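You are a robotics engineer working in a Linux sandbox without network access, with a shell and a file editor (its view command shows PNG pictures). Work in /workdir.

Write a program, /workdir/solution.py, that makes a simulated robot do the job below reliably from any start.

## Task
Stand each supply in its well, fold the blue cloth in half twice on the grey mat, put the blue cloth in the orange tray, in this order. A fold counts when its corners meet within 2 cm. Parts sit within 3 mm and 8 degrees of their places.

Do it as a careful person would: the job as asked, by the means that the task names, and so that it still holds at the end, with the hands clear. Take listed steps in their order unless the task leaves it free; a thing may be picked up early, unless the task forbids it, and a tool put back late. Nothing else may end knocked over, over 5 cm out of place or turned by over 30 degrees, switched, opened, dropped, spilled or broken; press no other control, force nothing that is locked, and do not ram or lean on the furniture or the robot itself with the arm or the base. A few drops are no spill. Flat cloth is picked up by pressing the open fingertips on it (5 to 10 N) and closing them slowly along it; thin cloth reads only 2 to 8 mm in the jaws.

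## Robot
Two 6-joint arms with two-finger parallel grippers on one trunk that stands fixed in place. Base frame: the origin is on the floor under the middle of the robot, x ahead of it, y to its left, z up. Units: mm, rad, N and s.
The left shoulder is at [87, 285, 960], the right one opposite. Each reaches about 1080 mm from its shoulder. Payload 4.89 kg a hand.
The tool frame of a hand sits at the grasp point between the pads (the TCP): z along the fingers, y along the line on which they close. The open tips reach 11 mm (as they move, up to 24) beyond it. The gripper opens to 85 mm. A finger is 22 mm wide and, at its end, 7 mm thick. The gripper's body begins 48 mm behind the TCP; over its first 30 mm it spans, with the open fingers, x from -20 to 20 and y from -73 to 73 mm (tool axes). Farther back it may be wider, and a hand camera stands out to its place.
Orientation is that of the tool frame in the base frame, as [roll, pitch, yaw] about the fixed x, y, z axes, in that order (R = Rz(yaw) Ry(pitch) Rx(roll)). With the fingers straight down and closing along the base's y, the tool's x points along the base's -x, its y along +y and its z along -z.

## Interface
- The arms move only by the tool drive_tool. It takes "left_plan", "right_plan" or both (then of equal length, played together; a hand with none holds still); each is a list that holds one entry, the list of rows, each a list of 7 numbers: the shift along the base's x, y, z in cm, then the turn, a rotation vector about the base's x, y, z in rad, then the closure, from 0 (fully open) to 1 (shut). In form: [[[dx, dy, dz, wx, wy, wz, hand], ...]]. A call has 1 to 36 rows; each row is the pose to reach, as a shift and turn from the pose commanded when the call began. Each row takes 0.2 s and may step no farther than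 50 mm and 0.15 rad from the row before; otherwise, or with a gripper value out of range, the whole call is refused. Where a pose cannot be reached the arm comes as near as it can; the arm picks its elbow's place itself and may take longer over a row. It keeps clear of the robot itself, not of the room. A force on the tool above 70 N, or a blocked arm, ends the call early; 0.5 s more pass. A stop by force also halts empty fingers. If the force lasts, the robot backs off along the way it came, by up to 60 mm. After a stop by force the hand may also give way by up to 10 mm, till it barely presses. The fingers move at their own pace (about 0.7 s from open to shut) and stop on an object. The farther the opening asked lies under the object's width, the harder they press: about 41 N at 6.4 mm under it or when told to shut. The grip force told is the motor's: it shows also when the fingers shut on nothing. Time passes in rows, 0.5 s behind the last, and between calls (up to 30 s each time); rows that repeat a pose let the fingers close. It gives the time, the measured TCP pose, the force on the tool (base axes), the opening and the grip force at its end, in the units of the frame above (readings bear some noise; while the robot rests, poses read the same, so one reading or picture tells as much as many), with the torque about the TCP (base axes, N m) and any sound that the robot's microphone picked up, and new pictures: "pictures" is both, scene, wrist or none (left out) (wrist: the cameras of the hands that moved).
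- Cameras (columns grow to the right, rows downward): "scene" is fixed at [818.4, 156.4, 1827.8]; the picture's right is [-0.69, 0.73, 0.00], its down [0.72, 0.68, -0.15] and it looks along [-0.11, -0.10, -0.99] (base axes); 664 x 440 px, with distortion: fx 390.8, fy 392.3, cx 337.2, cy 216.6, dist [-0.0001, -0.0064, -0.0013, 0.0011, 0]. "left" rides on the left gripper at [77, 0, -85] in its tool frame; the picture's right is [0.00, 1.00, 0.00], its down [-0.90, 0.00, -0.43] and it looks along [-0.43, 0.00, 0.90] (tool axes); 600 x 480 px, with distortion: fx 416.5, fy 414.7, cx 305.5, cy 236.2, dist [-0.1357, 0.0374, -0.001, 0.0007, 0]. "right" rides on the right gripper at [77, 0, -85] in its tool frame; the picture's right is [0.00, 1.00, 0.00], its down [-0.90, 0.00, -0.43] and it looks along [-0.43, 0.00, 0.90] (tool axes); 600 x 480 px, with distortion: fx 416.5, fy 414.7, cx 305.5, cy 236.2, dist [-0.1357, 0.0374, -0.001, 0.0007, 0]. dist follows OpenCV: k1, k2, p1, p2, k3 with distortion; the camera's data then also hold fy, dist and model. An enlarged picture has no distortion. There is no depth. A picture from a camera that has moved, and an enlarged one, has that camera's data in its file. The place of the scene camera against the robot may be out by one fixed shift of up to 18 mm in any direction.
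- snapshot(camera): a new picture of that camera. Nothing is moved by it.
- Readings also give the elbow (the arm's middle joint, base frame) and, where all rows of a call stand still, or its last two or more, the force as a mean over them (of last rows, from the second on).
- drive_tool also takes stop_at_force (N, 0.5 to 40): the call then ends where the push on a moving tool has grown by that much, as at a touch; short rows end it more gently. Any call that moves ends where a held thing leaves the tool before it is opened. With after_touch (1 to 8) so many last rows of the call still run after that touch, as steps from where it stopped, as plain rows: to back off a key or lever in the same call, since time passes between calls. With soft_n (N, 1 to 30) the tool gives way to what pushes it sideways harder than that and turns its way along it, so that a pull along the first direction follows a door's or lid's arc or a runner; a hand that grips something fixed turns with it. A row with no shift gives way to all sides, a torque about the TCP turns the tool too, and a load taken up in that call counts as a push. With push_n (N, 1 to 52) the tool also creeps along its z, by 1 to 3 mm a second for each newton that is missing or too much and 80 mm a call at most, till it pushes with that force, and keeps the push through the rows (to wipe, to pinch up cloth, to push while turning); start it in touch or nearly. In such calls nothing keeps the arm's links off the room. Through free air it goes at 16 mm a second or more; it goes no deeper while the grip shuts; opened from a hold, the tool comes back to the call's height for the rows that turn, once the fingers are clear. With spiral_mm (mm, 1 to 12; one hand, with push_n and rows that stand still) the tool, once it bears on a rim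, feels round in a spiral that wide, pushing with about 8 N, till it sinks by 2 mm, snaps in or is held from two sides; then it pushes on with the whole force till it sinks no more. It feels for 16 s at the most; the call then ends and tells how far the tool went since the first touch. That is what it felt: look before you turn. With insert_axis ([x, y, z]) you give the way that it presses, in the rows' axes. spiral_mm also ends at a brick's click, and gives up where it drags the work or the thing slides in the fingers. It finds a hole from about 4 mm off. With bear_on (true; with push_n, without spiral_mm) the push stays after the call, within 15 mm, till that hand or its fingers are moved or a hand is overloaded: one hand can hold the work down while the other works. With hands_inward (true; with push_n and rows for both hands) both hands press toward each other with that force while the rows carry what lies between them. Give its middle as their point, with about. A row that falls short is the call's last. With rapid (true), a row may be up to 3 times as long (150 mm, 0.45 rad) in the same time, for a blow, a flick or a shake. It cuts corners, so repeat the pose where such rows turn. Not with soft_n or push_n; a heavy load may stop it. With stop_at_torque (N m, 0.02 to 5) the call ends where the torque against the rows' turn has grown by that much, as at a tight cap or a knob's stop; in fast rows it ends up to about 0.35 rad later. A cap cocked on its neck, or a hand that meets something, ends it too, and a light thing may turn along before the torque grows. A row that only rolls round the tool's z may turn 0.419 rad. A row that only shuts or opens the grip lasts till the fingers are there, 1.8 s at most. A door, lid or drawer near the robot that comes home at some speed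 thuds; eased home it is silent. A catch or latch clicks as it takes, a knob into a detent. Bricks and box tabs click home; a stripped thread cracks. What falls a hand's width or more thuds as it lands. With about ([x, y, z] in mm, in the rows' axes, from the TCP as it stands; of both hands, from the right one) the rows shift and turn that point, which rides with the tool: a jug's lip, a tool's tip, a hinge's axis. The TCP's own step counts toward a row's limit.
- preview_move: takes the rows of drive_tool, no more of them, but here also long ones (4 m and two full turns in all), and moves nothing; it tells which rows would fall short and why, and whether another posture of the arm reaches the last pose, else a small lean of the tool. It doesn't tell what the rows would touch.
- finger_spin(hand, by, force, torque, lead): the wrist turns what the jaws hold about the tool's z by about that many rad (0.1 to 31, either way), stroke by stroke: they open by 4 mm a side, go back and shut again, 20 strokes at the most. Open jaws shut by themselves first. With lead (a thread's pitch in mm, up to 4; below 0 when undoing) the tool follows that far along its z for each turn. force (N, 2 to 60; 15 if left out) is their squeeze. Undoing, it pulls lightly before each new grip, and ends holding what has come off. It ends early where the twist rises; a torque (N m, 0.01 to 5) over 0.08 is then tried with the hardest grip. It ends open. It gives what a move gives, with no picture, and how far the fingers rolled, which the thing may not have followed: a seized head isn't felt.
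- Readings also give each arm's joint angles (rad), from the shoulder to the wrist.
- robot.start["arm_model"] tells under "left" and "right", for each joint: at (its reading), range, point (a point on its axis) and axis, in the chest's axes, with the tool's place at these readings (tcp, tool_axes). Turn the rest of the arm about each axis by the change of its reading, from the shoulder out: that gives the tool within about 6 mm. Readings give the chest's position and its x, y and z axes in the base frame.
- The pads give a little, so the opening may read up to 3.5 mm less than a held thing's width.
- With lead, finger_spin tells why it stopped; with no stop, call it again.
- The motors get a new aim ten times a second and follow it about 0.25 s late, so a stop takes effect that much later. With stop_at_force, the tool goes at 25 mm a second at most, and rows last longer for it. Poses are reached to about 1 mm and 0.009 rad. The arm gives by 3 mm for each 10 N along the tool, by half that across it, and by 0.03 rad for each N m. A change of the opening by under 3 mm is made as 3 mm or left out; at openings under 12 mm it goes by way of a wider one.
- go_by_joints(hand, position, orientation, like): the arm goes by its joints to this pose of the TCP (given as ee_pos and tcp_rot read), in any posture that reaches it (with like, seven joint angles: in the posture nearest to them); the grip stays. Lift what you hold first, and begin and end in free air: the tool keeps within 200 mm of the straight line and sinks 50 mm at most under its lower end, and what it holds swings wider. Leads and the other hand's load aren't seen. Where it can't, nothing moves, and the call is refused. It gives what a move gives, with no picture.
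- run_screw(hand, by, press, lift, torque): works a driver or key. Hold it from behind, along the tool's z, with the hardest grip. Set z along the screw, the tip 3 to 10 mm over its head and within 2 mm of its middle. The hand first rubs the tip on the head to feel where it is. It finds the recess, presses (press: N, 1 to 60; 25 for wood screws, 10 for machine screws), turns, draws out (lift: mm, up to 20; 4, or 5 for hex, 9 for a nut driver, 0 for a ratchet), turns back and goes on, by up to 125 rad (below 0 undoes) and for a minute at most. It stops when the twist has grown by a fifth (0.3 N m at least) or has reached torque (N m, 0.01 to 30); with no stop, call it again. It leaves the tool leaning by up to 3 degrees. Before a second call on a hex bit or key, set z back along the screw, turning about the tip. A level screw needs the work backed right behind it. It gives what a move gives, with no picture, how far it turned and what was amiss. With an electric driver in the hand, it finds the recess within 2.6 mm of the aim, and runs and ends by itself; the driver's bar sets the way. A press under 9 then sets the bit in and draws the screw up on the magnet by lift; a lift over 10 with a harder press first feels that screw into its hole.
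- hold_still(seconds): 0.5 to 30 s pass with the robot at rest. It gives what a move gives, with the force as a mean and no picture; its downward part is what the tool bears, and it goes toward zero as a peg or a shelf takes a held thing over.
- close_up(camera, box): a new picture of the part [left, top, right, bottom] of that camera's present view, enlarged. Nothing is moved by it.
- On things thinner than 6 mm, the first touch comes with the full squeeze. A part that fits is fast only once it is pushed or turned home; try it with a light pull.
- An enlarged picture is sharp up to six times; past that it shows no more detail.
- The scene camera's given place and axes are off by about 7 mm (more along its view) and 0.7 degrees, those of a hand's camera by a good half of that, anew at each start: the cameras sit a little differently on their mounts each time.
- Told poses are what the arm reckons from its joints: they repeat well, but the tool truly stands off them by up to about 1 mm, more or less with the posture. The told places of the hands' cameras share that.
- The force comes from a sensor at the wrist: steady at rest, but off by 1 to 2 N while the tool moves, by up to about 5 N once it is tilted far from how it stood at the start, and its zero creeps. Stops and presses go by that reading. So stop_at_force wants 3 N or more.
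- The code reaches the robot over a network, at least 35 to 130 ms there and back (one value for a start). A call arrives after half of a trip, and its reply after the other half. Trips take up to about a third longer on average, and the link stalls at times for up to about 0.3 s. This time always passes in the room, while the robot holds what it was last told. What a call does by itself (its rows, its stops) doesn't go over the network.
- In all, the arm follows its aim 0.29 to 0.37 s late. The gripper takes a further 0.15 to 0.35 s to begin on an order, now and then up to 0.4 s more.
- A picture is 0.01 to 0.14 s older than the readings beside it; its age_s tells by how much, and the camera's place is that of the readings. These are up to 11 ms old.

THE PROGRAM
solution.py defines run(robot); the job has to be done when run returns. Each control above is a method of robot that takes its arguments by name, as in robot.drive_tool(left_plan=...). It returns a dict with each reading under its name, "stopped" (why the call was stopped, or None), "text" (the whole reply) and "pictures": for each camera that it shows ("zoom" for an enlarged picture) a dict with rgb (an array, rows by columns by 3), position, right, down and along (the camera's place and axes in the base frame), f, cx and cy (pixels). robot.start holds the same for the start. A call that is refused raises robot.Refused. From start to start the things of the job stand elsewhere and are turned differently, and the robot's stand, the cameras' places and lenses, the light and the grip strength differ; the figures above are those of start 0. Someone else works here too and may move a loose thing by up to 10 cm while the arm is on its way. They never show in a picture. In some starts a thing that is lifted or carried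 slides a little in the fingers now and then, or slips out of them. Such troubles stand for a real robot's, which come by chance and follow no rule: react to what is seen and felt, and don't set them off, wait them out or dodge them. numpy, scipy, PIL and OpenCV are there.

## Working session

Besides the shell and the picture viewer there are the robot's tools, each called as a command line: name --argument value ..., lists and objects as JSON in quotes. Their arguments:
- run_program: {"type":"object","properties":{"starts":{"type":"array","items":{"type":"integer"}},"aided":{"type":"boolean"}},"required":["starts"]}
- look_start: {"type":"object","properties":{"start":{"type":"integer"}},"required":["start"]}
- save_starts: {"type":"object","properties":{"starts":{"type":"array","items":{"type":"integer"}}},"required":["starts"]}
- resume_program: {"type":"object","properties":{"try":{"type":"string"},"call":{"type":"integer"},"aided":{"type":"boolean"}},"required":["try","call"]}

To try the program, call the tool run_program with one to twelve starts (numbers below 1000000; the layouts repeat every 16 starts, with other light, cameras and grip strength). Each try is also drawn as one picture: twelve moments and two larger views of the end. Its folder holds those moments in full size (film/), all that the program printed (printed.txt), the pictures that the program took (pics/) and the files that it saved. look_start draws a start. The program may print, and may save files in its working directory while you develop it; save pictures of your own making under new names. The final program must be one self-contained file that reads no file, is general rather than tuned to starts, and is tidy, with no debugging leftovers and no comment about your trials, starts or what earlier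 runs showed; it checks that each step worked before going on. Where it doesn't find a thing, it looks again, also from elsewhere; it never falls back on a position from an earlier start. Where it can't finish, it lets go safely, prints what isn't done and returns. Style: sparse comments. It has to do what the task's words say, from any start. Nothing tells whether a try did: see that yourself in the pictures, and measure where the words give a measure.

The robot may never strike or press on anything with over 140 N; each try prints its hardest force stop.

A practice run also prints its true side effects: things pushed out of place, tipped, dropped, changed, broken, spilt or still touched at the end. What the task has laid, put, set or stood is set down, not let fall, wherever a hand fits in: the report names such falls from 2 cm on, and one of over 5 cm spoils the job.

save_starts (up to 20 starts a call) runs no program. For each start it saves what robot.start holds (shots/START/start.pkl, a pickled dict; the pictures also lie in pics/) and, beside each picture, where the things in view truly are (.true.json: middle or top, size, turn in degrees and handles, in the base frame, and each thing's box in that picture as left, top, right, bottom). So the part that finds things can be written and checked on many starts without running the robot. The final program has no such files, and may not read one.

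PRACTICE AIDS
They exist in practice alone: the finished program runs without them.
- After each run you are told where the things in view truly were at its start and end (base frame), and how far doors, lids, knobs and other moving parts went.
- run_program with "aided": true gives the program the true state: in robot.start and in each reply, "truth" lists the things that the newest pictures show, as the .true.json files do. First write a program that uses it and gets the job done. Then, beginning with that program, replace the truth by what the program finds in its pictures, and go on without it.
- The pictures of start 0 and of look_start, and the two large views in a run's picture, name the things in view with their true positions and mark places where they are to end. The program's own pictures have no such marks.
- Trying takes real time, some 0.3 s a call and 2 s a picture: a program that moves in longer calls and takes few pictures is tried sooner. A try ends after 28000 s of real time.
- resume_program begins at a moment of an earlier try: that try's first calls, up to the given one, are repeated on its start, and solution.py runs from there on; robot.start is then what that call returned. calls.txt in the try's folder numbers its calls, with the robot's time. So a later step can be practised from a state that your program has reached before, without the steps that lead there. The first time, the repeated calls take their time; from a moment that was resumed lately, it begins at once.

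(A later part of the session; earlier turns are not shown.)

```bash
cd /workdir && cat src/a_base.py src/b_plan.py
```

```text
"""Stands the supplies in their wells, folds the cloth twice on the mat and lays it in the tray.

A pose is six numbers: the point between the shut fingertips, the yaw (the hand camera sits behind
that direction) and the lean, a level vector toward which the fingers tip.
"""
from collections import namedtuple
from itertools import combinations, islice, permutations, product

import cv2
import numpy as np
from scipy import ndimage, optimize
from scipy.spatial.distance import cdist
from scipy.spatial.transform import Rotation as Rot

HANDS = ("left", "right")
OTHER = {"left": "right", "right": "left"}
FULL_OPENING = 85.0
TIP = 24.0
CAMERA_PLACE = np.array([77.0, 0.0, -85.0])
CAMERA_TILT = 0.445
CORNER_SIGNS = np.array([(1, 1), (-1, 1), (-1, -1), (1, -1)])


class Failure(Exception):
    pass


# ---------------------------------------------------------------- geometry

def norm(v):
    return float(np.linalg.norm(v))


def unit(v):
    return np.asarray(v, float) / max(norm(v), 1e-9)


def heading(v):
    return float(np.arctan2(v[1], v[0]))


def along(angle):
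    return np.array([np.cos(angle), np.sin(angle)])


def across(v):
    return np.array([-v[1], v[0]])


def turned(v, angle):
    return v[0] * along(angle) + v[1] * across(along(angle))


def wrap(angle, period=2 * np.pi):
    return (angle + period / 2) % period - period / 2


def at(xy, z):
    xy = np.asarray(xy, float)
    return np.concatenate([xy[..., :2], np.broadcast_to(z, xy.shape[:-1])[..., None]], -1)


def make_pose(point, yaw, lean=(0.0, 0.0)):
    return np.array([*point, yaw, *lean], float)


def shifted(pose, shift):
    return pose + np.r_[shift, np.zeros(6 - len(shift))]


def raised(pose, height):
    return shifted(pose, [0.0, 0.0, height])


def tool_frame(pose):
    """TCP and tool axes of a pose."""
    lean = cv2.Rodrigues(np.array([pose[5], -pose[4], 0.0]))[0]
    c, s = along(pose[3])
    axes = lean @ np.array([[-c, -s, 0.0], [-s, c, 0.0], [0.0, 0.0, -1.0]])
    return pose[:3] - TIP * axes[:, 2], axes


def pose_of(point, axes):
    lean = unit(axes[:2, 2]) * np.arctan2(norm(axes[:2, 2]), -axes[2, 2])
    return make_pose(point, heading(Rot.from_rotvec([-lean[1], lean[0], 0.0]).apply(-axes[:, 0])), lean)


def tip_retreat(opening):
    """How far the opened fingertips stand behind the shut ones."""
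    return 57.15 - np.sqrt(57.15 ** 2 - (opening / 2 - 5.9) ** 2)


class View:
    """One picture with its camera; error is the shift and turn of the camera on its mount."""

    def __init__(self, picture, camera, error=np.zeros(6)):
        self.picture, self.camera = picture, camera
        self.rgb = np.ascontiguousarray(picture["rgb"])
        axes = np.array([picture[k] for k in ("right", "down", "along")], float)
        self.pos = np.array(picture["position"], float) + error[:3] @ axes
        self.axes = cv2.Rodrigues(np.array(error[3:], float))[0] @ axes
        self.f = np.array([picture["f"], picture.get("fy", picture["f"])], float)
        self.c = np.array([picture["cx"], picture["cy"]], float)
        self.dist = np.array(picture.get("dist", np.zeros(5)), float)
        self.size = np.array(self.rgb.shape[1::-1])

    def project(self, points):
        q = (np.asarray(points, float) - self.pos) @ self.axes.T
        depth = np.maximum(q[..., 2], 1.0)
        x, y = q[..., 0] / depth, q[..., 1] / depth
        k1, k2, p1, p2, k3 = self.dist
        r = np.minimum(x * x + y * y, 1.5)
        gain = 1 + r * (k1 + r * (k2 + r * k3))
        u = x * gain + 2 * p1 * x * y + p2 * (r + 2 * x * x)
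        v = y * gain + 2 * p2 * x * y + p1 * (r + 2 * y * y)
        return np.stack([u, v], -1) * self.f + self.c

    def rays(self, pixels):
        pixels = np.asarray(pixels, float)
        flat = ((pixels - self.c) / self.f).reshape(-1, 1, 2)
        if self.dist.any():
            flat = cv2.undistortPoints(flat, np.eye(3), self.dist)
        rays = np.c_[flat[:, 0], np.ones(len(flat))] @ self.axes
        return rays.reshape(pixels.shape[:-1] + (3,))

    def on_level(self, pixels, z):
        rays = self.rays(pixels)
        return (self.pos + rays * ((z - self.pos[2]) / rays[..., 2:]))[..., :2]

    def shows(self, points, margin=3):
        pixels = self.project(points)
        return ((pixels >= margin) & (pixels < self.size - margin)).all(-1)

    def sample(self, points, image=None):
        """The picture at a two-dimensional array of points; zero outside it."""
        pixels = np.clip(self.project(points), -9, 9999).astype(np.float32)
        image = (self.rgb if image is None else image).astype(np.float32)
        return cv2.remap(image, pixels[..., 0], pixels[..., 1], cv2.INTER_LINEAR)


class Grid:
    """A square map of a level plane."""

    def __init__(self, centre, half, step, angle=0.0):
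        self.step = step
        self.axes = np.array([along(angle), across(along(angle))])
        self.origin = np.asarray(centre, float)[:2] - half * self.axes.sum(0)
        count = int(2 * half / step) + 1
        self.points = self.place(np.stack(np.meshgrid(np.arange(count), np.arange(count)), -1))

    def place(self, cells):
        return self.origin + np.asarray(cells, float) * self.step @ self.axes

    def cell(self, xy):
        return (np.asarray(xy, float)[..., :2] - self.origin) @ self.axes.T / self.step


# ---------------------------------------------------------------- the robot

class Arm:
    """What one arm can reach, and the room that it takes."""

    def __init__(self, start, hand):
        model = start["arm_model"][hand]
        point, axis, tcp = (np.array(model[k], float) for k in ("point", "axis", "tcp"))
        side = axis[1]
        self.base = np.array(start["chest position"]) + point[0] @ np.array(start["chest axes"])
        self.offset = (tcp - point[0]) @ side
        self.upper, self.fore = (norm(np.cross(point[j] - point[i], side)) for i, j in ((1, 3), (3, 4)))
        self.wrist = abs((point[6] - point[5]) @ axis[5])
        self.pitch_limit = model["range"][4][1]
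        self.tool = abs((tcp - point[5]) @ axis[6])

    def wrist_frame(self, pos, axes):
        z = axes[:, 2]
        centre = pos - self.tool * z - self.base
        turn = heading(centre) - np.arcsin(np.clip(self.offset / norm(centre[:2]), -1, 1))
        side = np.array([-np.sin(turn), np.cos(turn), 0.0])
        ahead = unit([-z[2] * side[1], z[2] * side[0], z[0] * side[1] - z[1] * side[0]])
        return centre - self.wrist * ahead - self.offset * side, side, ahead, turn

    def unwound(self, pose):
        """The same pose with its yaw inside the last joint's range."""
        turn = self.wrist_frame(*tool_frame(pose))[3]
        return make_pose(pose[:3], turn + wrap(pose[3] - turn), pose[4:])

    def spare(self, pose):
        """Margin to the arm's limits, about in mm."""
        pos, axes = tool_frame(pose)
        wrist, side, ahead, turn = self.wrist_frame(pos, axes)
        roll = np.arctan2(-axes[:, 1] @ ahead, -axes[:, 0] @ ahead)
        roll = pose[3] - turn + wrap(roll - pose[3] + turn)
        bend = (self.fore ** 2 + wrist @ wrist - self.upper ** 2) / (2 * self.fore * norm(wrist))
        pitch = (np.arctan2(wrist[:2] @ along(turn), wrist[2]) + np.arccos(np.clip(bend, -1, 1))
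                 + np.arctan2(ahead[2], ahead[:2] @ along(turn)))
        return min(self.upper + self.fore - norm(wrist), norm(wrist) - 200, 200 * (self.pitch_limit - pitch),
                   200 * (2.95 - abs(roll)), 500 * (0.92 - abs(axes[:, 2] @ side)))

    def balls(self, pose):
        """Rows of centre and radius; the last nine are the fingers."""
        pos, axes = tool_frame(pose)
        wrist, side, ahead, _ = self.wrist_frame(pos, axes)
        far = min(norm(wrist), self.upper + self.fore - 1)
        out = (self.upper ** 2 - self.fore ** 2 + far ** 2) / (2 * far)
        w = unit(wrist)
        over = np.array([-w[2] * side[1], w[2] * side[0], w[0] * side[1] - w[1] * side[0]])
        elbow = w * out + over * np.sqrt(max(self.upper ** 2 - out ** 2, 0))
        inward = self.offset * side
        arm = np.array([(inward, elbow + inward), (elbow - 0.3 * inward, elbow + 1.27 * inward), (elbow, wrist),
                        (wrist - 0.15 * inward, wrist + inward),
                        (wrist + inward - 20 * ahead, wrist + inward + self.wrist * ahead)]) + self.base
        hand = np.array([((0, 0, -self.tool - 20), (0, 0, -85)), ((-45, 0, -130), (85, 0, -100)),
                         ((0, -45, -65), (0, 45, -65)), ((0, 0, -50), (0, 0, 5))]) @ axes.T + pos
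        ends = np.vstack([arm, hand])
        part = np.linspace(0, 1, 9)[:, None]
        centres = ends[:, :1] * (1 - part) + ends[:, 1:] * part
        return np.c_[centres.reshape(-1, 3), np.repeat([62, 64, 46, 48, 48, 48, 30, 26, 20], 9)]


def gap(one, other):
    return float((cdist(one[:, :3], other[:, :3]) - one[:, 3:] - other[:, 3]).min(initial=np.inf))


class Body:
    """Motion in absolute poses, readings and pictures."""

    def __init__(self, robot):
        self.robot = robot
        self.state = robot.start
        self.arm = {h: Arm(robot.start, h) for h in HANDS}
        self.aim = {h: self.pose(h) for h in HANDS}
        self.opening = {h: min(self.width(h), FULL_OPENING) for h in HANDS}
        self.error = {camera: np.zeros(6) for camera in HANDS + ("scene",)}

    def pose(self, hand):
        axes = Rot.from_euler("xyz", self.state[hand + "_tcp_rot"]).as_matrix()
        return self.arm[hand].unwound(pose_of(np.array(self.state[hand + "_ee_pos"]) + TIP * axes[:, 2], axes))

    def width(self, hand):
        return self.state[hand + "_gripper_width"]

    def force(self, hand):
        return np.array(self.state[hand + "_ft_force"], float)

    def play(self, poses, openings, **options):
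        """Runs one row for each pose and opening; tells why it stopped early, if it did."""
        count = len(next(iter(poses.values())))
        for first in range(0, count, 36):
            last = min(first + 36, count)
            call = dict(options)
            for hand in poses:
                pos, axes = tool_frame(self.aim[hand])
                rows = []
                for pose, opening in zip(poses[hand][first:last], openings[hand][first:last]):
                    to, to_axes = tool_frame(pose)
                    row = (*(to - pos) / 10, *Rot.from_matrix(to_axes @ axes.T).as_rotvec(),
                           np.clip(1 - opening / FULL_OPENING, 0, 1))
                    rows.append([float(v) for v in row])
                call[hand + "_plan"] = [rows]
            self.state = self.robot.drive_tool(**call)
            stopped = self.state["stopped"] or ("out of reach" if "out of reach" in self.state["text"] else None)
            for hand in poses:
                self.opening[hand] = openings[hand][last - 1]
                yielded = stopped or "push_n" in options or "soft_n" in options
                self.aim[hand] = self.pose(hand) if yielded else poses[hand][last - 1]
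            if stopped:
                return stopped
        return None

    def follow(self, *frames, speed=220.0, opening=None, dwell=0, **options):
        """Moves through frames, each a pose for the same one or two hands."""
        poses = {h: [self.aim[h]] for h in frames[0]}
        for frame in frames:
            steps = {h: frame[h] - poses[h][-1] for h in poses}
            seconds = max(max(norm(s[:3]) / speed, (abs(s[3]) + norm(s[4:])) / 0.68) for s in steps.values())
            count = max(1, int(np.ceil(5 * seconds)))
            for hand, step in steps.items():
                poses[hand] += [frame[hand] - step * k / count for k in reversed(range(count))]
        poses = {h: rows[1:] + rows[-1:] * dwell for h, rows in poses.items()}
        openings = {h: [self.opening[h] if opening is None else opening] * len(poses[h]) for h in poses}
        return self.play(poses, openings, **options)

    def trim(self, frame):
        """Takes out what a touch has left between the commanded and the true poses of free, resting hands."""
        off = {h: frame[h] for h in frame if norm((self.pose(h) - frame[h]) * [1, 1, 1, 80, 80, 80]) > 1.5}
        if off: note("TRIM", *[self.pose(h) - frame[h] for h in off])
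        self.aim.update({h: self.pose(h) for h in off})
        return off and self.follow(off, dwell=1)

    def move(self, hand, *poses, **options):
        return self.follow(*({hand: pose} for pose in poses), **options)

    def grip(self, hands, *openings, **options):
        return self.play({h: [self.aim[h]] * len(openings) for h in hands}, {h: openings for h in hands}, **options)

    def look(self, camera):
        return View(self.robot.snapshot(camera=camera)["pictures"][camera], camera, self.error[camera])

    def enlarge(self, view, points):
        """A close-up of the part of a camera's present view that holds the points."""
        pixels = view.project(points)
        low, high = pixels.min(0), pixels.max(0)
        half = view.size * np.clip(((high - low) / view.size).max(), 1 / 6, 1) / 2
        centre = np.clip((low + high) / 2, half, view.size - half)
        box = [int(round(v)) for v in (*(centre - half), *(centre + half))]
        picture = self.robot.close_up(camera=view.camera, box=box)["pictures"]["zoom"]
        return View(picture, view.camera, self.error[view.camera])


# ---------------------------------------------------------------- planning

# Where a hand is wanted, with the lean along and across its yaw that it would like. With level, the lean
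# across is kept. With a hold, it is the fingertips' lower edge that comes to the point.
Wish = namedtuple("Wish", "point yaw tilt level hold", defaults=((0.0, 0.0), False, None))
PAD_HALF_WIDTH = 10.0
TRUNK_CORNER = np.array([105.0, -160.0])
POSE_SCALE = np.array([1, 1, 1, 120, 250, 250])


class Planner:
    """Finds leans and ways that are in reach and keep clear of the table, the things and the other arm."""

    def __init__(self, body, table):
        self.body = body
        self.table = table
        self.front = np.zeros(3)
        self.things = np.zeros((0, 4))
        self.random = np.random.default_rng(0)

    def clear(self, hand, pose, spare=12.0):
        """The arm's balls if it can take the pose, else None."""
        arm = self.body.arm[hand]
        if arm.spare(pose) < spare:
            return None
        balls = arm.balls(pose)
        away = np.hypot(np.maximum(self.front[2] - balls[:, :2] @ self.front[:2], 0), np.maximum(balls[:, 2] - self.table, 0))
        trunk = np.linalg.norm(np.maximum((balls[:, :3] - arm.base)[:, ::2] - TRUNK_CORNER, 0), axis=1)
        if (np.minimum(away, trunk) - balls[:, 3])[:-9].min() < 20:
            return None
        return balls if gap(balls, self.things) > 0 else None

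    def choices(self, hand, wish, before):
        """Yields cost, pose and balls of the leans that the arm can take, cheapest first."""
        way = along(wish.yaw)
        more = np.array(list(product(np.arange(-7, 8) * 0.09, [0.0] if wish.level else np.arange(-5, 6) * 0.14)))
        leans = (more + wish.tilt) @ [way, across(way)]
        costs = more ** 2 @ [3.0, 1.0] + (0 if before is None else 0.3 * ((leans - before[4:]) ** 2).sum(1))
        for i in np.argsort(costs):
            pose, size = make_pose(wish.point, wish.yaw, leans[i]), norm(leans[i])
            if size > max(0.85, norm(wish.tilt) + 0.05):
                continue
            poses = [pose]
            if wish.hold:
                tilt = leans[i] @ way
                edge = np.clip(tilt / 0.2, -0.8, 0.8)
                pose = shifted(pose, PAD_HALF_WIDTH * at(edge * way + abs(edge) * wish.hold.deeper, abs(tilt)))
                poses = [pose, shifted(pose, -wish.hold.stroke)]
            balls = [self.clear(hand, p) for p in poses]
            if all(b is not None for b in balls):
                yield costs[i], pose, np.vstack(balls)

    def frame(self, wishes, before=None):
        """The cheapest poses for the wishes, with their cost. A hand with no wish is drawn back."""
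        sources = [self.choices(h, wishes[h], before and before[h]) if h in wishes
                   else iter([(0.0, None, self.body.arm[h].balls(self.drawn_back(h)))]) for h in HANDS]
        lists = [[], []]
        for count in (1, 14):
            for found, source in zip(lists, sources):
                found += islice(source, count)
                if not found:
                    return np.inf, None
            for pair in sorted(product(*lists), key=lambda pair: pair[0][0] + pair[1][0]):
                if gap(pair[0][2], pair[1][2]) > 14:
                    poses = {h: choice[1] for h, choice in zip(HANDS, pair) if h in wishes}
                    if before is None or self.passable(before, poses):
                        return pair[0][0] + pair[1][0], poses
        return np.inf, None

    def frames(self, steps, before=None, limit=np.inf):
        total, frames = 0.0, []
        for wishes in steps:
            cost, before = self.frame(wishes, before)
            total += cost
            if total >= limit:
                return np.inf, None
            frames.append(before)
        return total, frames

    def passable(self, start, end, least=None):
        start, end = {**self.body.aim, **start}, {**self.body.aim, **end}
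        count = int(max(norm((end[h] - start[h]) * POSE_SCALE) for h in HANDS) / 35) + 2
        least = least or min(6.0, gap(*(self.body.arm[h].balls(start[h]) for h in HANDS)))
        for part in np.arange(count, 0, -1) / count:
            balls = [self.clear(h, start[h] + (end[h] - start[h]) * part, 4.0) for h in HANDS]
            if any(b is None for b in balls) or gap(*balls) < least:
                return False
        return True

    def routes(self, start, goal):
        high = [{h: raised(f[h], max(0.0, self.table + 190 - f[h][2])) for h in goal} for f in (start, goal)]
        drawn = {h: self.drawn_back(h) for h in goal}
        yield from ([], high[1:], high[:1], high)
        for h, k in product(goal, repeat=2):
            yield [high[0], {**high[0], h: high[1][h]}, high[1]]
            yield [high[0], {**high[0], h: drawn[h]}, drawn, {**drawn, k: high[1][k]}, high[1]]
        yield from self.detours(start, goal)

    def detours(self, start, goal):
        """Grows random ways from both ends till they can be joined."""
        trees = [[start]], [[goal]]
        for k in range(600):
            grown, other = trees[k % 2], trees[1 - k % 2]
            way = grown[self.random.integers(len(grown))]
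            hand = self.random.choice(list(goal))
            step = (self.drawn_back(hand) - way[-1][hand]) * self.random.random(6) + self.random.normal(0, 50, 6) / POSE_SCALE
            node = {**way[-1], hand: way[-1][hand] + step * self.random.random()}
            if self.passable(way[-1], node) and self.clear(hand, raised(node[hand], -40)) is not None:
                grown.append(way + [node])
                rest = min(other, key=lambda rest: sum(norm((rest[-1][h] - node[h]) * POSE_SCALE) for h in goal))
                if self.passable(node, rest[-1]):
                    yield (grown[-1] + rest[::-1])[1:-1][::1 - 2 * (k % 2)]

    def travel(self, goal, opening=None):
        """Takes empty hands to the goal: straight if that is clear, else higher up or by a detour."""
        body = self.body
        if not self.passable(goal, goal, 6.0):
            return False
        for _ in range(3):
            start = {h: body.aim[h] for h in goal}
            for route in self.routes(start, goal):
                if all(self.passable(a, b) for a, b in zip([start] + route, route + [goal])):
                    if not (body.follow(*route, goal, opening=opening, dwell=2) or body.trim(goal)):
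                        return True
                    break
            note("TRAVEL TROUBLE", goal); rep(body, "TT")
            for hand in goal:
                body.move(hand, shifted(body.aim[hand], at(50 * unit((self.drawn_back(hand) - body.aim[hand])[:2]), 25)))
        return False

    def approach(self, frame, opening):
        """Brings the hands to the frame; a hand that has no part in it is drawn back."""
        return self.travel({h: frame[h] if h in frame else self.drawn_back(h) for h in HANDS}, opening)

    def drawn_back(self, hand):
        return make_pose(self.body.arm[hand].base + [430.0, 0.0, 80.0], 0.0)

    def park(self, hands=HANDS):
        return self.travel({h: self.drawn_back(h) for h in hands})

    def camera_pose(self, hand, target, bearing, slant, distance, above=0.0):
        """A pose from which the hand camera sees the target, that angle above the picture's middle."""
        sight = at(along(bearing) * np.sin(slant), -np.cos(slant))
        pose = make_pose(np.zeros(3), bearing, along(bearing) * (slant + above - CAMERA_TILT))
        axes = tool_frame(pose)[1]
        pose[:3] = target - distance * sight - axes @ CAMERA_PLACE + TIP * axes[:, 2]
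        return self.body.arm[hand].unwound(pose)
```

```bash
cd /workdir && cat src/c_room.py src/d_see.py
```

```text
# ---------------------------------------------------------------- the bench

USUAL_TABLE_HEIGHT = 740.0
MAT_HALF = np.array([175.0, 180.0])
MAT_THICKNESS = 2.0


def balanced(rgb, white):
    """Shares of red, green and blue, with the given colour as neutral."""
    rgb = (np.asarray(rgb, np.float32) + 2) / (white + 2)
    return rgb / rgb.sum(-1, keepdims=True)


def blobs(mask, least=1):
    """The mask's connected parts, largest first."""
    count, labels, stats, _ = cv2.connectedComponentsWithStats(mask.astype(np.uint8))
    order = sorted(range(1, count), key=lambda i: -stats[i, cv2.CC_STAT_AREA])
    return [labels == i for i in order if stats[i, cv2.CC_STAT_AREA] >= least]


def find_mat(view, z):
    """Middle and direction of the dark square on the light table."""
    centre = view.on_level(view.c, z)
    best = (0.0, None, None)
    for angle in heading(centre) + np.radians(np.arange(-45, 45, 2.0)):
        grid = Grid(centre, 750, 5.0, angle)
        grey = np.log(view.sample(at(grid.points, z)).min(-1) + 10)
        sides = []
        for axis, sign in product((0, 1), (1, -1)):
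            rise = np.roll(grey, -2 * sign, 1 - axis) - np.roll(grey, 2 * sign, 1 - axis)
            rise = ndimage.uniform_filter1d(np.clip(rise, -0.3, 0.6), 64, axis)
            sides.append(np.roll(rise, -sign * int(MAT_HALF[axis] / grid.step), 1 - axis))
        score = cv2.blur(np.mean(sides, 0), (3, 3))
        row, column = np.unravel_index(score.argmax(), score.shape)
        if score[row, column] > best[0]:
            best = (score[row, column], grid.points[row, column], angle)
    score, middle, angle = best
    if score < 0.36:
        return None
    return middle, heading(middle) + wrap(angle - heading(middle), np.pi / 2)


def mat_edges(view, middle, angle, z, search):
    """Pixels on each side of the mat, as {side: pixels}."""
    found = {}
    out = np.arange(-search - 6, search + 6.1, 0.5)
    spots = np.linspace(-160, 160, 41)
    for side in range(4):
        normal = along(angle + side * np.pi / 2)
        foot = middle + normal * MAT_HALF[side % 2] + np.outer(spots, across(normal))
        points = at(foot[:, None] + out[:, None] * normal, z)
        rgb = sum(view.sample(points + at(across(normal) * k, 0)) for k in (-2, -1, 0, 1, 2)) / 5
        grey = ndimage.gaussian_filter1d(rgb.mean(-1), 2.5, axis=1)
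        rise = np.gradient(grey, axis=1)
        peak = 12 + rise[:, 12:-12].argmax(1)
        rows = np.arange(len(spots))
        inner, outer = rgb[rows, peak - 11], rgb[rows, peak + 11]
        ratio = outer.mean(1) / (inner.mean(1) + 1)
        good = (ratio > 1.45) & (ratio < 3.2) & (abs(balanced(inner, outer) - 1 / 3).max(1) < 0.06)
        good &= view.shows(points[rows, peak - 11]) & view.shows(points[rows, peak + 11])
        a, b, c = (rise[rows, peak + k] for k in (-1, 0, 1))
        offset = out[peak] + np.clip(0.25 * (a - c) / np.minimum(a - 2 * b + c, -1e-6), -0.5, 0.5)
        agree = np.zeros(len(spots), bool)
        for i, j in combinations(np.flatnonzero(good)[::2], 2):
            line = offset[i] + (offset[j] - offset[i]) * (spots - spots[i]) / (spots[j] - spots[i])
            near = good & (abs(offset - line) < 0.9)
            agree = near if near.sum() > agree.sum() else agree
        if agree.sum() >= 9:
            found[side] = view.project(at(foot + offset[:, None] * normal, z))[agree]
    return found


def adjust(views, mat, height_doubt):
    """Fits the mat (x, y, z, angle, half sides) and each camera's mounting error to the mat's edges."""
    cameras = sorted({view.camera for view in views})
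    doubt = [60.0, 60.0, height_doubt, 0.1, 0.3, 0.3]
    for camera in cameras:
        doubt += [14.0] * 3 + [0.012] * 3 if camera == "scene" else [3.5] * 3 + [0.006] * 3
    doubt = np.array(doubt)
    first = np.r_[mat, np.zeros(6 * len(cameras))]

    def unpack(x):
        values = first + x * doubt
        errors = dict(zip(cameras, values[6:].reshape(-1, 6)))
        return values[:6], errors, [View(v.picture, v.camera, errors[v.camera]) for v in views]

    def misses(x):
        fit, _, moved = unpack(x)
        return np.concatenate([
            (view.on_level(pixels, fit[2]) - fit[:2]) @ along(fit[3] + side * np.pi / 2) - fit[4 + side % 2]
            for view, sides in zip(moved, edges) for side, pixels in sides.items()])

    x = np.zeros(len(first))
    for search in (34, 10, 4):
        fit, _, moved = unpack(x)
        edges = [mat_edges(view, fit[:2], fit[3], fit[2], search) for view in moved]
        if not any(edges):
            raise Failure("the mat's edges are not visible")
        x = optimize.least_squares(lambda x: np.r_[misses(x) / 0.8, x], x, loss="soft_l1", f_scale=2.0).x
    return unpack(x)[:2] + (float(np.median(abs(misses(x)))),)


class Bench:
    """Where the mat and the table are, and from where they are watched."""

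    def __init__(self, body):
        self.body = body
        self.plan = Planner(body, USUAL_TABLE_HEIGHT)
        self.z = USUAL_TABLE_HEIGHT + MAT_THICKNESS
        self.scene = body.look("scene")
        found = find_mat(self.scene, self.z)
        if found is None:
            self.plan.park()
            self.scene = body.look("scene")
            found = find_mat(self.scene, self.z)
        if found is None:
            raise Failure("the mat was not found")
        self.middle, self.angle = found
        self.posts = self.find_posts()

    @property
    def table(self):
        return self.z - MAT_THICKNESS

    @property
    def forward(self):
        return along(self.angle)

    def inland(self, points):
        """How far the points lie behind the table's near edge."""
        return points @ self.forward - self.plan.front[2]

    def place(self, inland, aside):
        return self.middle + turned([inland - self.inland(self.middle), aside], self.angle)

    def square(self, centre, half, z):
        return at([centre + turned(np.multiply(s, half), self.angle) for s in product((-1, 1), repeat=2)], z)

    def shade(self, balls, points):
        """The share of the points that the balls hide from the scene camera."""
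        sights = points - self.scene.pos
        sights /= np.linalg.norm(sights, axis=1, keepdims=True)
        centres = balls[:, :3] - self.scene.pos
        apart = (centres ** 2).sum(1) - (sights @ centres.T) ** 2
        return float((apart < (balls[:, 3] + 15) ** 2).any(1).mean())

    def lookouts(self, hand, centre, slants):
        """Cost, pose and balls of the poses from which the hand sees an area; hiding it from the scene camera costs."""
        area = at(Grid(centre, 210, 35.0, self.angle).points.reshape(-1, 2), self.z)
        arm = self.body.arm[hand]
        straight = heading(centre - arm.base[:2]) + 0.3 * np.sign(arm.offset)
        for swing, slant in product(np.arange(-5, 6) * 0.2, slants):
            pose = self.plan.camera_pose(hand, at(centre, self.z), straight + swing, slant, 490, 0.1)
            balls = self.plan.clear(hand, pose, 25)
            if balls is not None:
                yield 30 * self.shade(balls, area) + swing ** 2 + 2 * slant, pose, balls

    def find_posts(self):
        """A pose for each hand that looks at the mat."""
        lists = [self.lookouts(hand, self.middle, (0.5, 0.62, 0.75)) for hand in HANDS]
        for pair in sorted(product(*lists), key=lambda pair: pair[0][0] + pair[1][0]):
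            if gap(pair[0][2], pair[1][2]) > 90:
                return {h: choice[1] for h, choice in zip(HANDS, pair)}
        raise Failure("the hands cannot look at the mat")

    def stand_back(self):
        if not self.plan.travel(self.posts, FULL_OPENING):
            raise Failure("the arms cannot get clear")

    def look_down(self, target, distance, above=0.0):
        """A picture from as straight above the target as a hand can get."""
        body = self.body
        hands = sorted(HANDS, key=lambda h: norm(target - body.arm[h].base))
        for slant, hand, swing in product((0.0, 0.15, 0.3, 0.45), hands, (0, 0.4, -0.4, 0.8, -0.8, 1.6, -1.6)):
            pose = self.plan.camera_pose(hand, target, heading(target - body.arm[hand].base) + swing, slant, distance, above)
            if self.plan.approach({hand: pose}, FULL_OPENING):
                body.grip([hand], FULL_OPENING)
                return body.look(hand)
        raise Failure("no hand can look closely")

    def calibrate(self):
        """Views the mat from several sides and corrects the cameras by it."""
        body, plan = self.body, self.plan
        self.stand_back()
        self.watch = [self.scene] + [body.look(h) for h in HANDS]
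        views = [body.enlarge(self.scene, self.square(self.middle - 20 * self.forward, (220, 195), self.z))] + self.watch[1:]
        if QUICK: return self.refit(views, 0.5)
        self.refit(views, 40.0)
        height_doubt = 0.01 if self.feel_height() else 40.0
        self.stand_back()
        for hand in HANDS:
            for swings in ((1.9, 1.6, 1.3, 1.0, 0.7, 0.4), (-1.9, -1.6, -1.3, -1.0, -0.7, -0.4)):
                for swing, slant in product(swings, (0.35, 0.2, 0.5)):
                    target = at(self.middle - 40 * along(self.angle), self.z)
                    pose = plan.camera_pose(hand, target, self.posts[hand][3] + swing, slant, 400, 0.05)
                    balls = plan.clear(hand, pose)
                    other = body.arm[OTHER[hand]].balls(body.aim[OTHER[hand]])
                    if balls is not None and gap(balls, other) > 40 and plan.travel({hand: pose}):
                        body.grip([hand], FULL_OPENING)
                        views.append(body.look(hand))
                        break
            self.stand_back()
        self.refit(views, height_doubt)

    def feel_height(self):
        """Touches the mat where it is bare."""
        body, grid = self.body, Grid(self.middle, 170, 5.0, self.angle)
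        colours = self.scene.sample(at(grid.points, self.z)) / self.white["scene"]
        room = grid.step * ndimage.distance_transform_edt(np.pad(abs(np.log(colours + 0.01)).max(-1) < 0.35, 1))[1:-1, 1:-1]
        merit = np.minimum(room, 50) - self.inland(grid.points) / 20
        point = at(grid.points[np.unravel_index(merit.argmax(), merit.shape)], self.z)
        hand = min(HANDS, key=lambda h: norm(point - body.arm[h].base))
        pose = make_pose(point, heading(point - body.arm[hand].base))
        if not self.plan.approach({hand: raised(pose, 130)}, 0):
            return False
        body.move(hand, raised(pose, 16), speed=120, dwell=1)
        touched = body.move(hand, raised(pose, -16), speed=8, stop_at_force=4)
        rep(body, "felt", [hand])
        if touched:
            self.z = body.pose(hand)[2]
        body.move(hand, raised(pose, 130))
        return bool(touched)

    def refit(self, views, height_doubt):
        mat, errors, miss = adjust(views, np.r_[self.middle, self.z, self.angle, MAT_HALF], height_doubt)
        note("mat", mat, miss, errors)
        if miss > 1.0:
            raise Failure("the cameras do not agree on the mat")
        self.middle, self.z, self.angle = mat[:2], mat[2], mat[3]
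        self.plan.table = self.table
        self.plan.front = self.table_edge(View(views[0].picture, "scene", errors["scene"]))
        self.body.error.update(errors)
        self.scene = View(self.scene.picture, "scene", errors["scene"])
        self.white = {view.camera: self.mat_colour(view) for view in views}

    def table_edge(self, view):
        """The inward normal of the table's near edge, and its offset."""
        out = np.arange(MAT_HALF[0] + 8, MAT_HALF[0] + 120, 0.5)
        points = at([[self.middle + turned([-x, y], self.angle) for x in out] for y in range(-150, 151, 5)], self.table)
        fall = -ndimage.gaussian_filter1d(np.median(view.sample(points).mean(-1), 0), 2.0, order=1)
        note("table edge", out[fall.argmax()])
        return np.r_[self.forward, self.middle @ self.forward - out[fall.argmax()]]

    def mat_colour(self, view):
        points = at(Grid(self.middle, 150, 6.0, self.angle).points, self.z)
        return np.median(view.sample(points)[view.shows(points)], 0)



# ---------------------------------------------------------------- seeing the cloth

SIDE = 250.0
TRAY_SIDE = 200.0
TRAY_HEIGHT = 20.0
Corner = namedtuple("Corner", "point inward quality")
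Shape = namedtuple("Shape", "centre angle sides fill outline")


def blueness(view, white):
    shares = balanced(cv2.GaussianBlur(view.rgb.astype(np.float32), (0, 0), 0.8) + 4, white)
    return shares[..., 2] - shares[..., 0]


def cloth_outline(view, white, near, z):
    """The cloth's silhouette in pixels, or None."""
    blue = blueness(view, white)
    lead = blue - np.maximum(0.48 * ndimage.maximum_filter(blue, 5), 0.05)
    mask = np.uint8(cv2.resize(lead, None, fx=3, fy=3, interpolation=cv2.INTER_CUBIC) > 0)
    mask = cv2.morphologyEx(mask, cv2.MORPH_CLOSE, cv2.getStructuringElement(cv2.MORPH_ELLIPSE, (15, 15)))
    for contour in sorted(cv2.findContours(mask, cv2.RETR_EXTERNAL, cv2.CHAIN_APPROX_NONE)[0],
                          key=cv2.contourArea, reverse=True)[:4]:
        pixels = (contour[:, 0] - 1) / 3
        outline = view.on_level(pixels, z)
        if area(outline) > 2500 and norm(outline.mean(0) - near) < 300:
            return pixels
    return None


def area(outline):
    return abs(cv2.contourArea(outline.astype(np.float32)))


def evenly(outline):
    """The outline anticlockwise, with a point each millimetre."""
    outline = ndimage.gaussian_filter1d(outline, 2.0, axis=0, mode="wrap")
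    if cv2.contourArea(outline.astype(np.float32), True) < 0:
        outline = outline[::-1]
    closed = np.vstack([outline, outline[:1]])
    way = np.r_[0, np.cumsum(np.linalg.norm(np.diff(closed, axis=0), axis=1))]
    return np.stack([np.interp(np.arange(0, way[-1]), way, column) for column in closed.T], -1)


def cross(a, b):
    return a[..., 0] * b[..., 1] - a[..., 1] * b[..., 0]


def tips(outline):
    """Pointed places of an even outline: apex, the two edges' directions and bluntness."""
    ahead, behind = np.roll(outline, -7, 0) - outline, outline - np.roll(outline, 7, 0)
    bend = np.arctan2(cross(behind, ahead), (ahead * behind).sum(1))
    found = []
    for i in np.flatnonzero((bend > 0.55) & (bend == ndimage.maximum_filter1d(bend, 13, mode="wrap"))):
        lines = []
        for sign in (1, -1):
            points = outline[(i + sign * np.arange(3, 19)) % len(outline)]
            _, spread, axes = np.linalg.svd(points - points.mean(0))
            lines.append((points.mean(0), axes[0] * np.sign(axes[0] @ (points[-1] - points[0])), spread[1] / 4))
        (p, u, crooked_u), (q, v, crooked_v) = lines
        if cross(u, v) > 0.25:
            apex = p + u * cross(q - p, v) / cross(u, v)
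            blunt = np.linalg.norm(outline - apex, axis=1).min() * norm(u - v)
            found.append((apex, u, v, blunt + 3 * (crooked_u + crooked_v)))
    return found


def beyond(points, centre, halves):
    """How far the points lie outside a parallelogram (negative inside); halves lead to the middles of its sides."""
    normals = np.linalg.inv(halves)
    return ((abs((points - centre) @ normals) - 1) / np.linalg.norm(normals, axis=0)).max(-1)


def fit_sheet(shape, side=None):
    """Middle and halves of the parallelogram that most of the outline runs along, with equal sides if given."""
    def halves(x):
        return np.array([half if side is None else unit(half) * side / 2 for half in x[2:].reshape(2, 2)])

    axes = np.array([along(shape.angle), across(along(shape.angle))])
    shifts = [np.zeros(2)] if side is None else [(side - shape.sides) / 2 * s for s in product((-1, 1), repeat=2)]
    fits = [optimize.least_squares(lambda x: beyond(shape.outline[::3], x[:2], halves(x)),
                                   np.r_[shape.centre + shift @ axes, (axes * shape.sides[:, None] / 2).ravel()],
                                   loss="cauchy", f_scale=2.5) for shift in shifts]
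    x = min(fits, key=lambda fit: fit.cost).x
    return x[:2], halves(x)


def full_square(shape):
    """Where the corners of a mostly open sheet would be if nothing were tucked in."""
    centre, halves = fit_sheet(shape, SIDE)
    return centre + CORNER_SIGNS @ halves


def meeting(rays):
    """The point nearest to the rays, each an origin and a direction."""
    flats = [np.eye(len(way)) - np.outer(unit(way), unit(way)) for _, way in rays]
    return np.linalg.lstsq(sum(flats), sum(flat @ origin for flat, (origin, _) in zip(flats, rays)), rcond=None)[0]


def quadrangle(shape):
    """Where the corners of a nearly flat sheet belong, going by the edges that lead to each."""
    centre, halves = fit_sheet(shape)
    shares = (shape.outline - centre) @ np.linalg.inv(halves)
    corners = []
    for signs in CORNER_SIGNS:
        edges = []
        for out, on in permutations((shares * signs).T):
            points = shape.outline[(on > 0.1 * out) & (on < 0.75 * out)].astype(np.float32)
            edges.append(cv2.fitLine(points, cv2.DIST_HUBER, 0, 0.01, 0.01).reshape(2, 2)[::-1])
        corners.append(meeting(edges))
    return np.array(corners)


class Sight:
    """The cloth as several cameras see it at one time."""

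    def __init__(self, views, whites, near, z):
        self.z = z
        seen = [(view, cloth_outline(view, whites[view.camera], near, z)) for view in views]
        self.views = [view for view, pixels in seen if pixels is not None]
        self.outlines = [evenly(view.on_level(pixels, z)) for view, pixels in seen if pixels is not None]
        if not self.views:
            raise Failure("the cloth was not found")

    def shape(self):
        """The rectangle around what all cameras take for cloth."""
        grid = Grid(self.outlines[0].mean(0), 260, 1.0)
        votes = []
        for view, outline in zip(self.views, self.outlines):
            inside = cv2.fillPoly(np.zeros(grid.points.shape[:2], np.uint8), [np.int32(grid.cell(outline).round())], 1)
            votes.append(np.where(view.shows(at(grid.points, self.z)), 4 * inside.astype(int) - 3, 0))
        mask = (sum(votes) > 0).astype(np.uint8)
        contour = max(cv2.findContours(mask, cv2.RETR_EXTERNAL, cv2.CHAIN_APPROX_NONE)[0], key=len)
        outline = evenly(grid.place(contour[:, 0]))
        centre, sides, degrees = cv2.minAreaRect(outline.astype(np.float32))
        angle = np.radians(degrees + 90 * (sides[1] > sides[0]))
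        return Shape(np.array(centre), angle, np.sort(sides)[::-1], area(outline) / np.prod(sides), outline)

    def corners(self, shape):
        """Corners of the silhouette on which at least two cameras agree, best first."""
        marks = [(view, *tip) for view, outline in zip(self.views, self.outlines) for tip in tips(outline)
                 if view.shows(at(tip[0], self.z), 12)]
        found = []
        for group in (*combinations(marks, 3), *combinations(marks, 2)):
            if len({mark[0] for mark in group}) < len(group):
                continue
            rays = [(view.pos, at(apex, self.z) - view.pos) for view, apex, *_ in group]
            point = meeting(rays)
            height = point[2] - self.z
            if not -9 < height < 45 or max(norm(np.cross(point - o, unit(way))) for o, way in rays) > 2 * len(group):
                continue
            inward = unit(sum(unit(u + v) * unit(way)[2] ** 8 for (_, _, u, v, _), (_, way) in zip(group, rays)))
            quality = sum(np.exp(-((np.arccos(u @ v) - 1.62) / 0.5) ** 2) / (1 + (blunt / 5) ** 2)
                          for _, _, u, v, blunt in group)
            fan = [point[:2] + r * turned(inward, a) for r, a in product((12, 22, 32), np.linspace(-0.5, 0.5, 5))]
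            flat = np.mean([cv2.pointPolygonTest(shape.outline.astype(np.float32), p, False) > 0 for p in fan])
            found.append(Corner(point, inward, quality * (0.3 + 0.7 * flat ** 2) / (1 + (max(height, 0) / 40) ** 2)))
        if area(shape.outline) > 0.6 * SIDE ** 2:
            square = full_square(shape)
            found += [Corner(at(shape.outline[apart.argmin()], self.z), unit(square.mean(0) - point), 1.5)
                      for point, apart in zip(square, cdist(square, shape.outline)) if apart.min() < 14]
        kept = []
        for corner in sorted(found, key=lambda corner: -corner.quality):
            if all(norm(corner.point - other.point) > 15 for other in kept):
                kept.append(corner)
        return kept


def orange(view, bench, grid):
    shares = balanced(view.sample(at(grid.points, bench.table + TRAY_HEIGHT)), bench.white[view.camera])
    return (shares[..., 0] > 0.47) & (shares[..., 1] > shares[..., 2] + 0.04)


def find_tray(view, bench):
    """Middle and direction of the tray, or None."""
    grid = Grid(bench.middle, 600, 2.0, bench.angle)
    for blob in blobs(orange(view, bench, grid), 2000):
        centre, sides, degrees = cv2.minAreaRect(grid.points[blob].astype(np.float32))
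        note("tray", centre, sides, degrees)
        if abs(np.subtract(sides, TRAY_SIDE)).max() < 14:
            return np.array(centre), np.radians(degrees)
    return None


def tray_shift(view, bench, centre, angle):
    """The least shift of the tray that accounts for all that shows of it."""
    grid = Grid(centre, 230, 2.0, angle)
    size = int(TRAY_SIDE / grid.step) + 7
    inside = cv2.boxFilter(np.float32(orange(view, bench, grid)), -1, (size, size), normalize=False, borderType=cv2.BORDER_CONSTANT)
    shifts = grid.points[inside > inside.max() - 30] - centre
    return shifts[np.linalg.norm(shifts, axis=1).argmin()]
```

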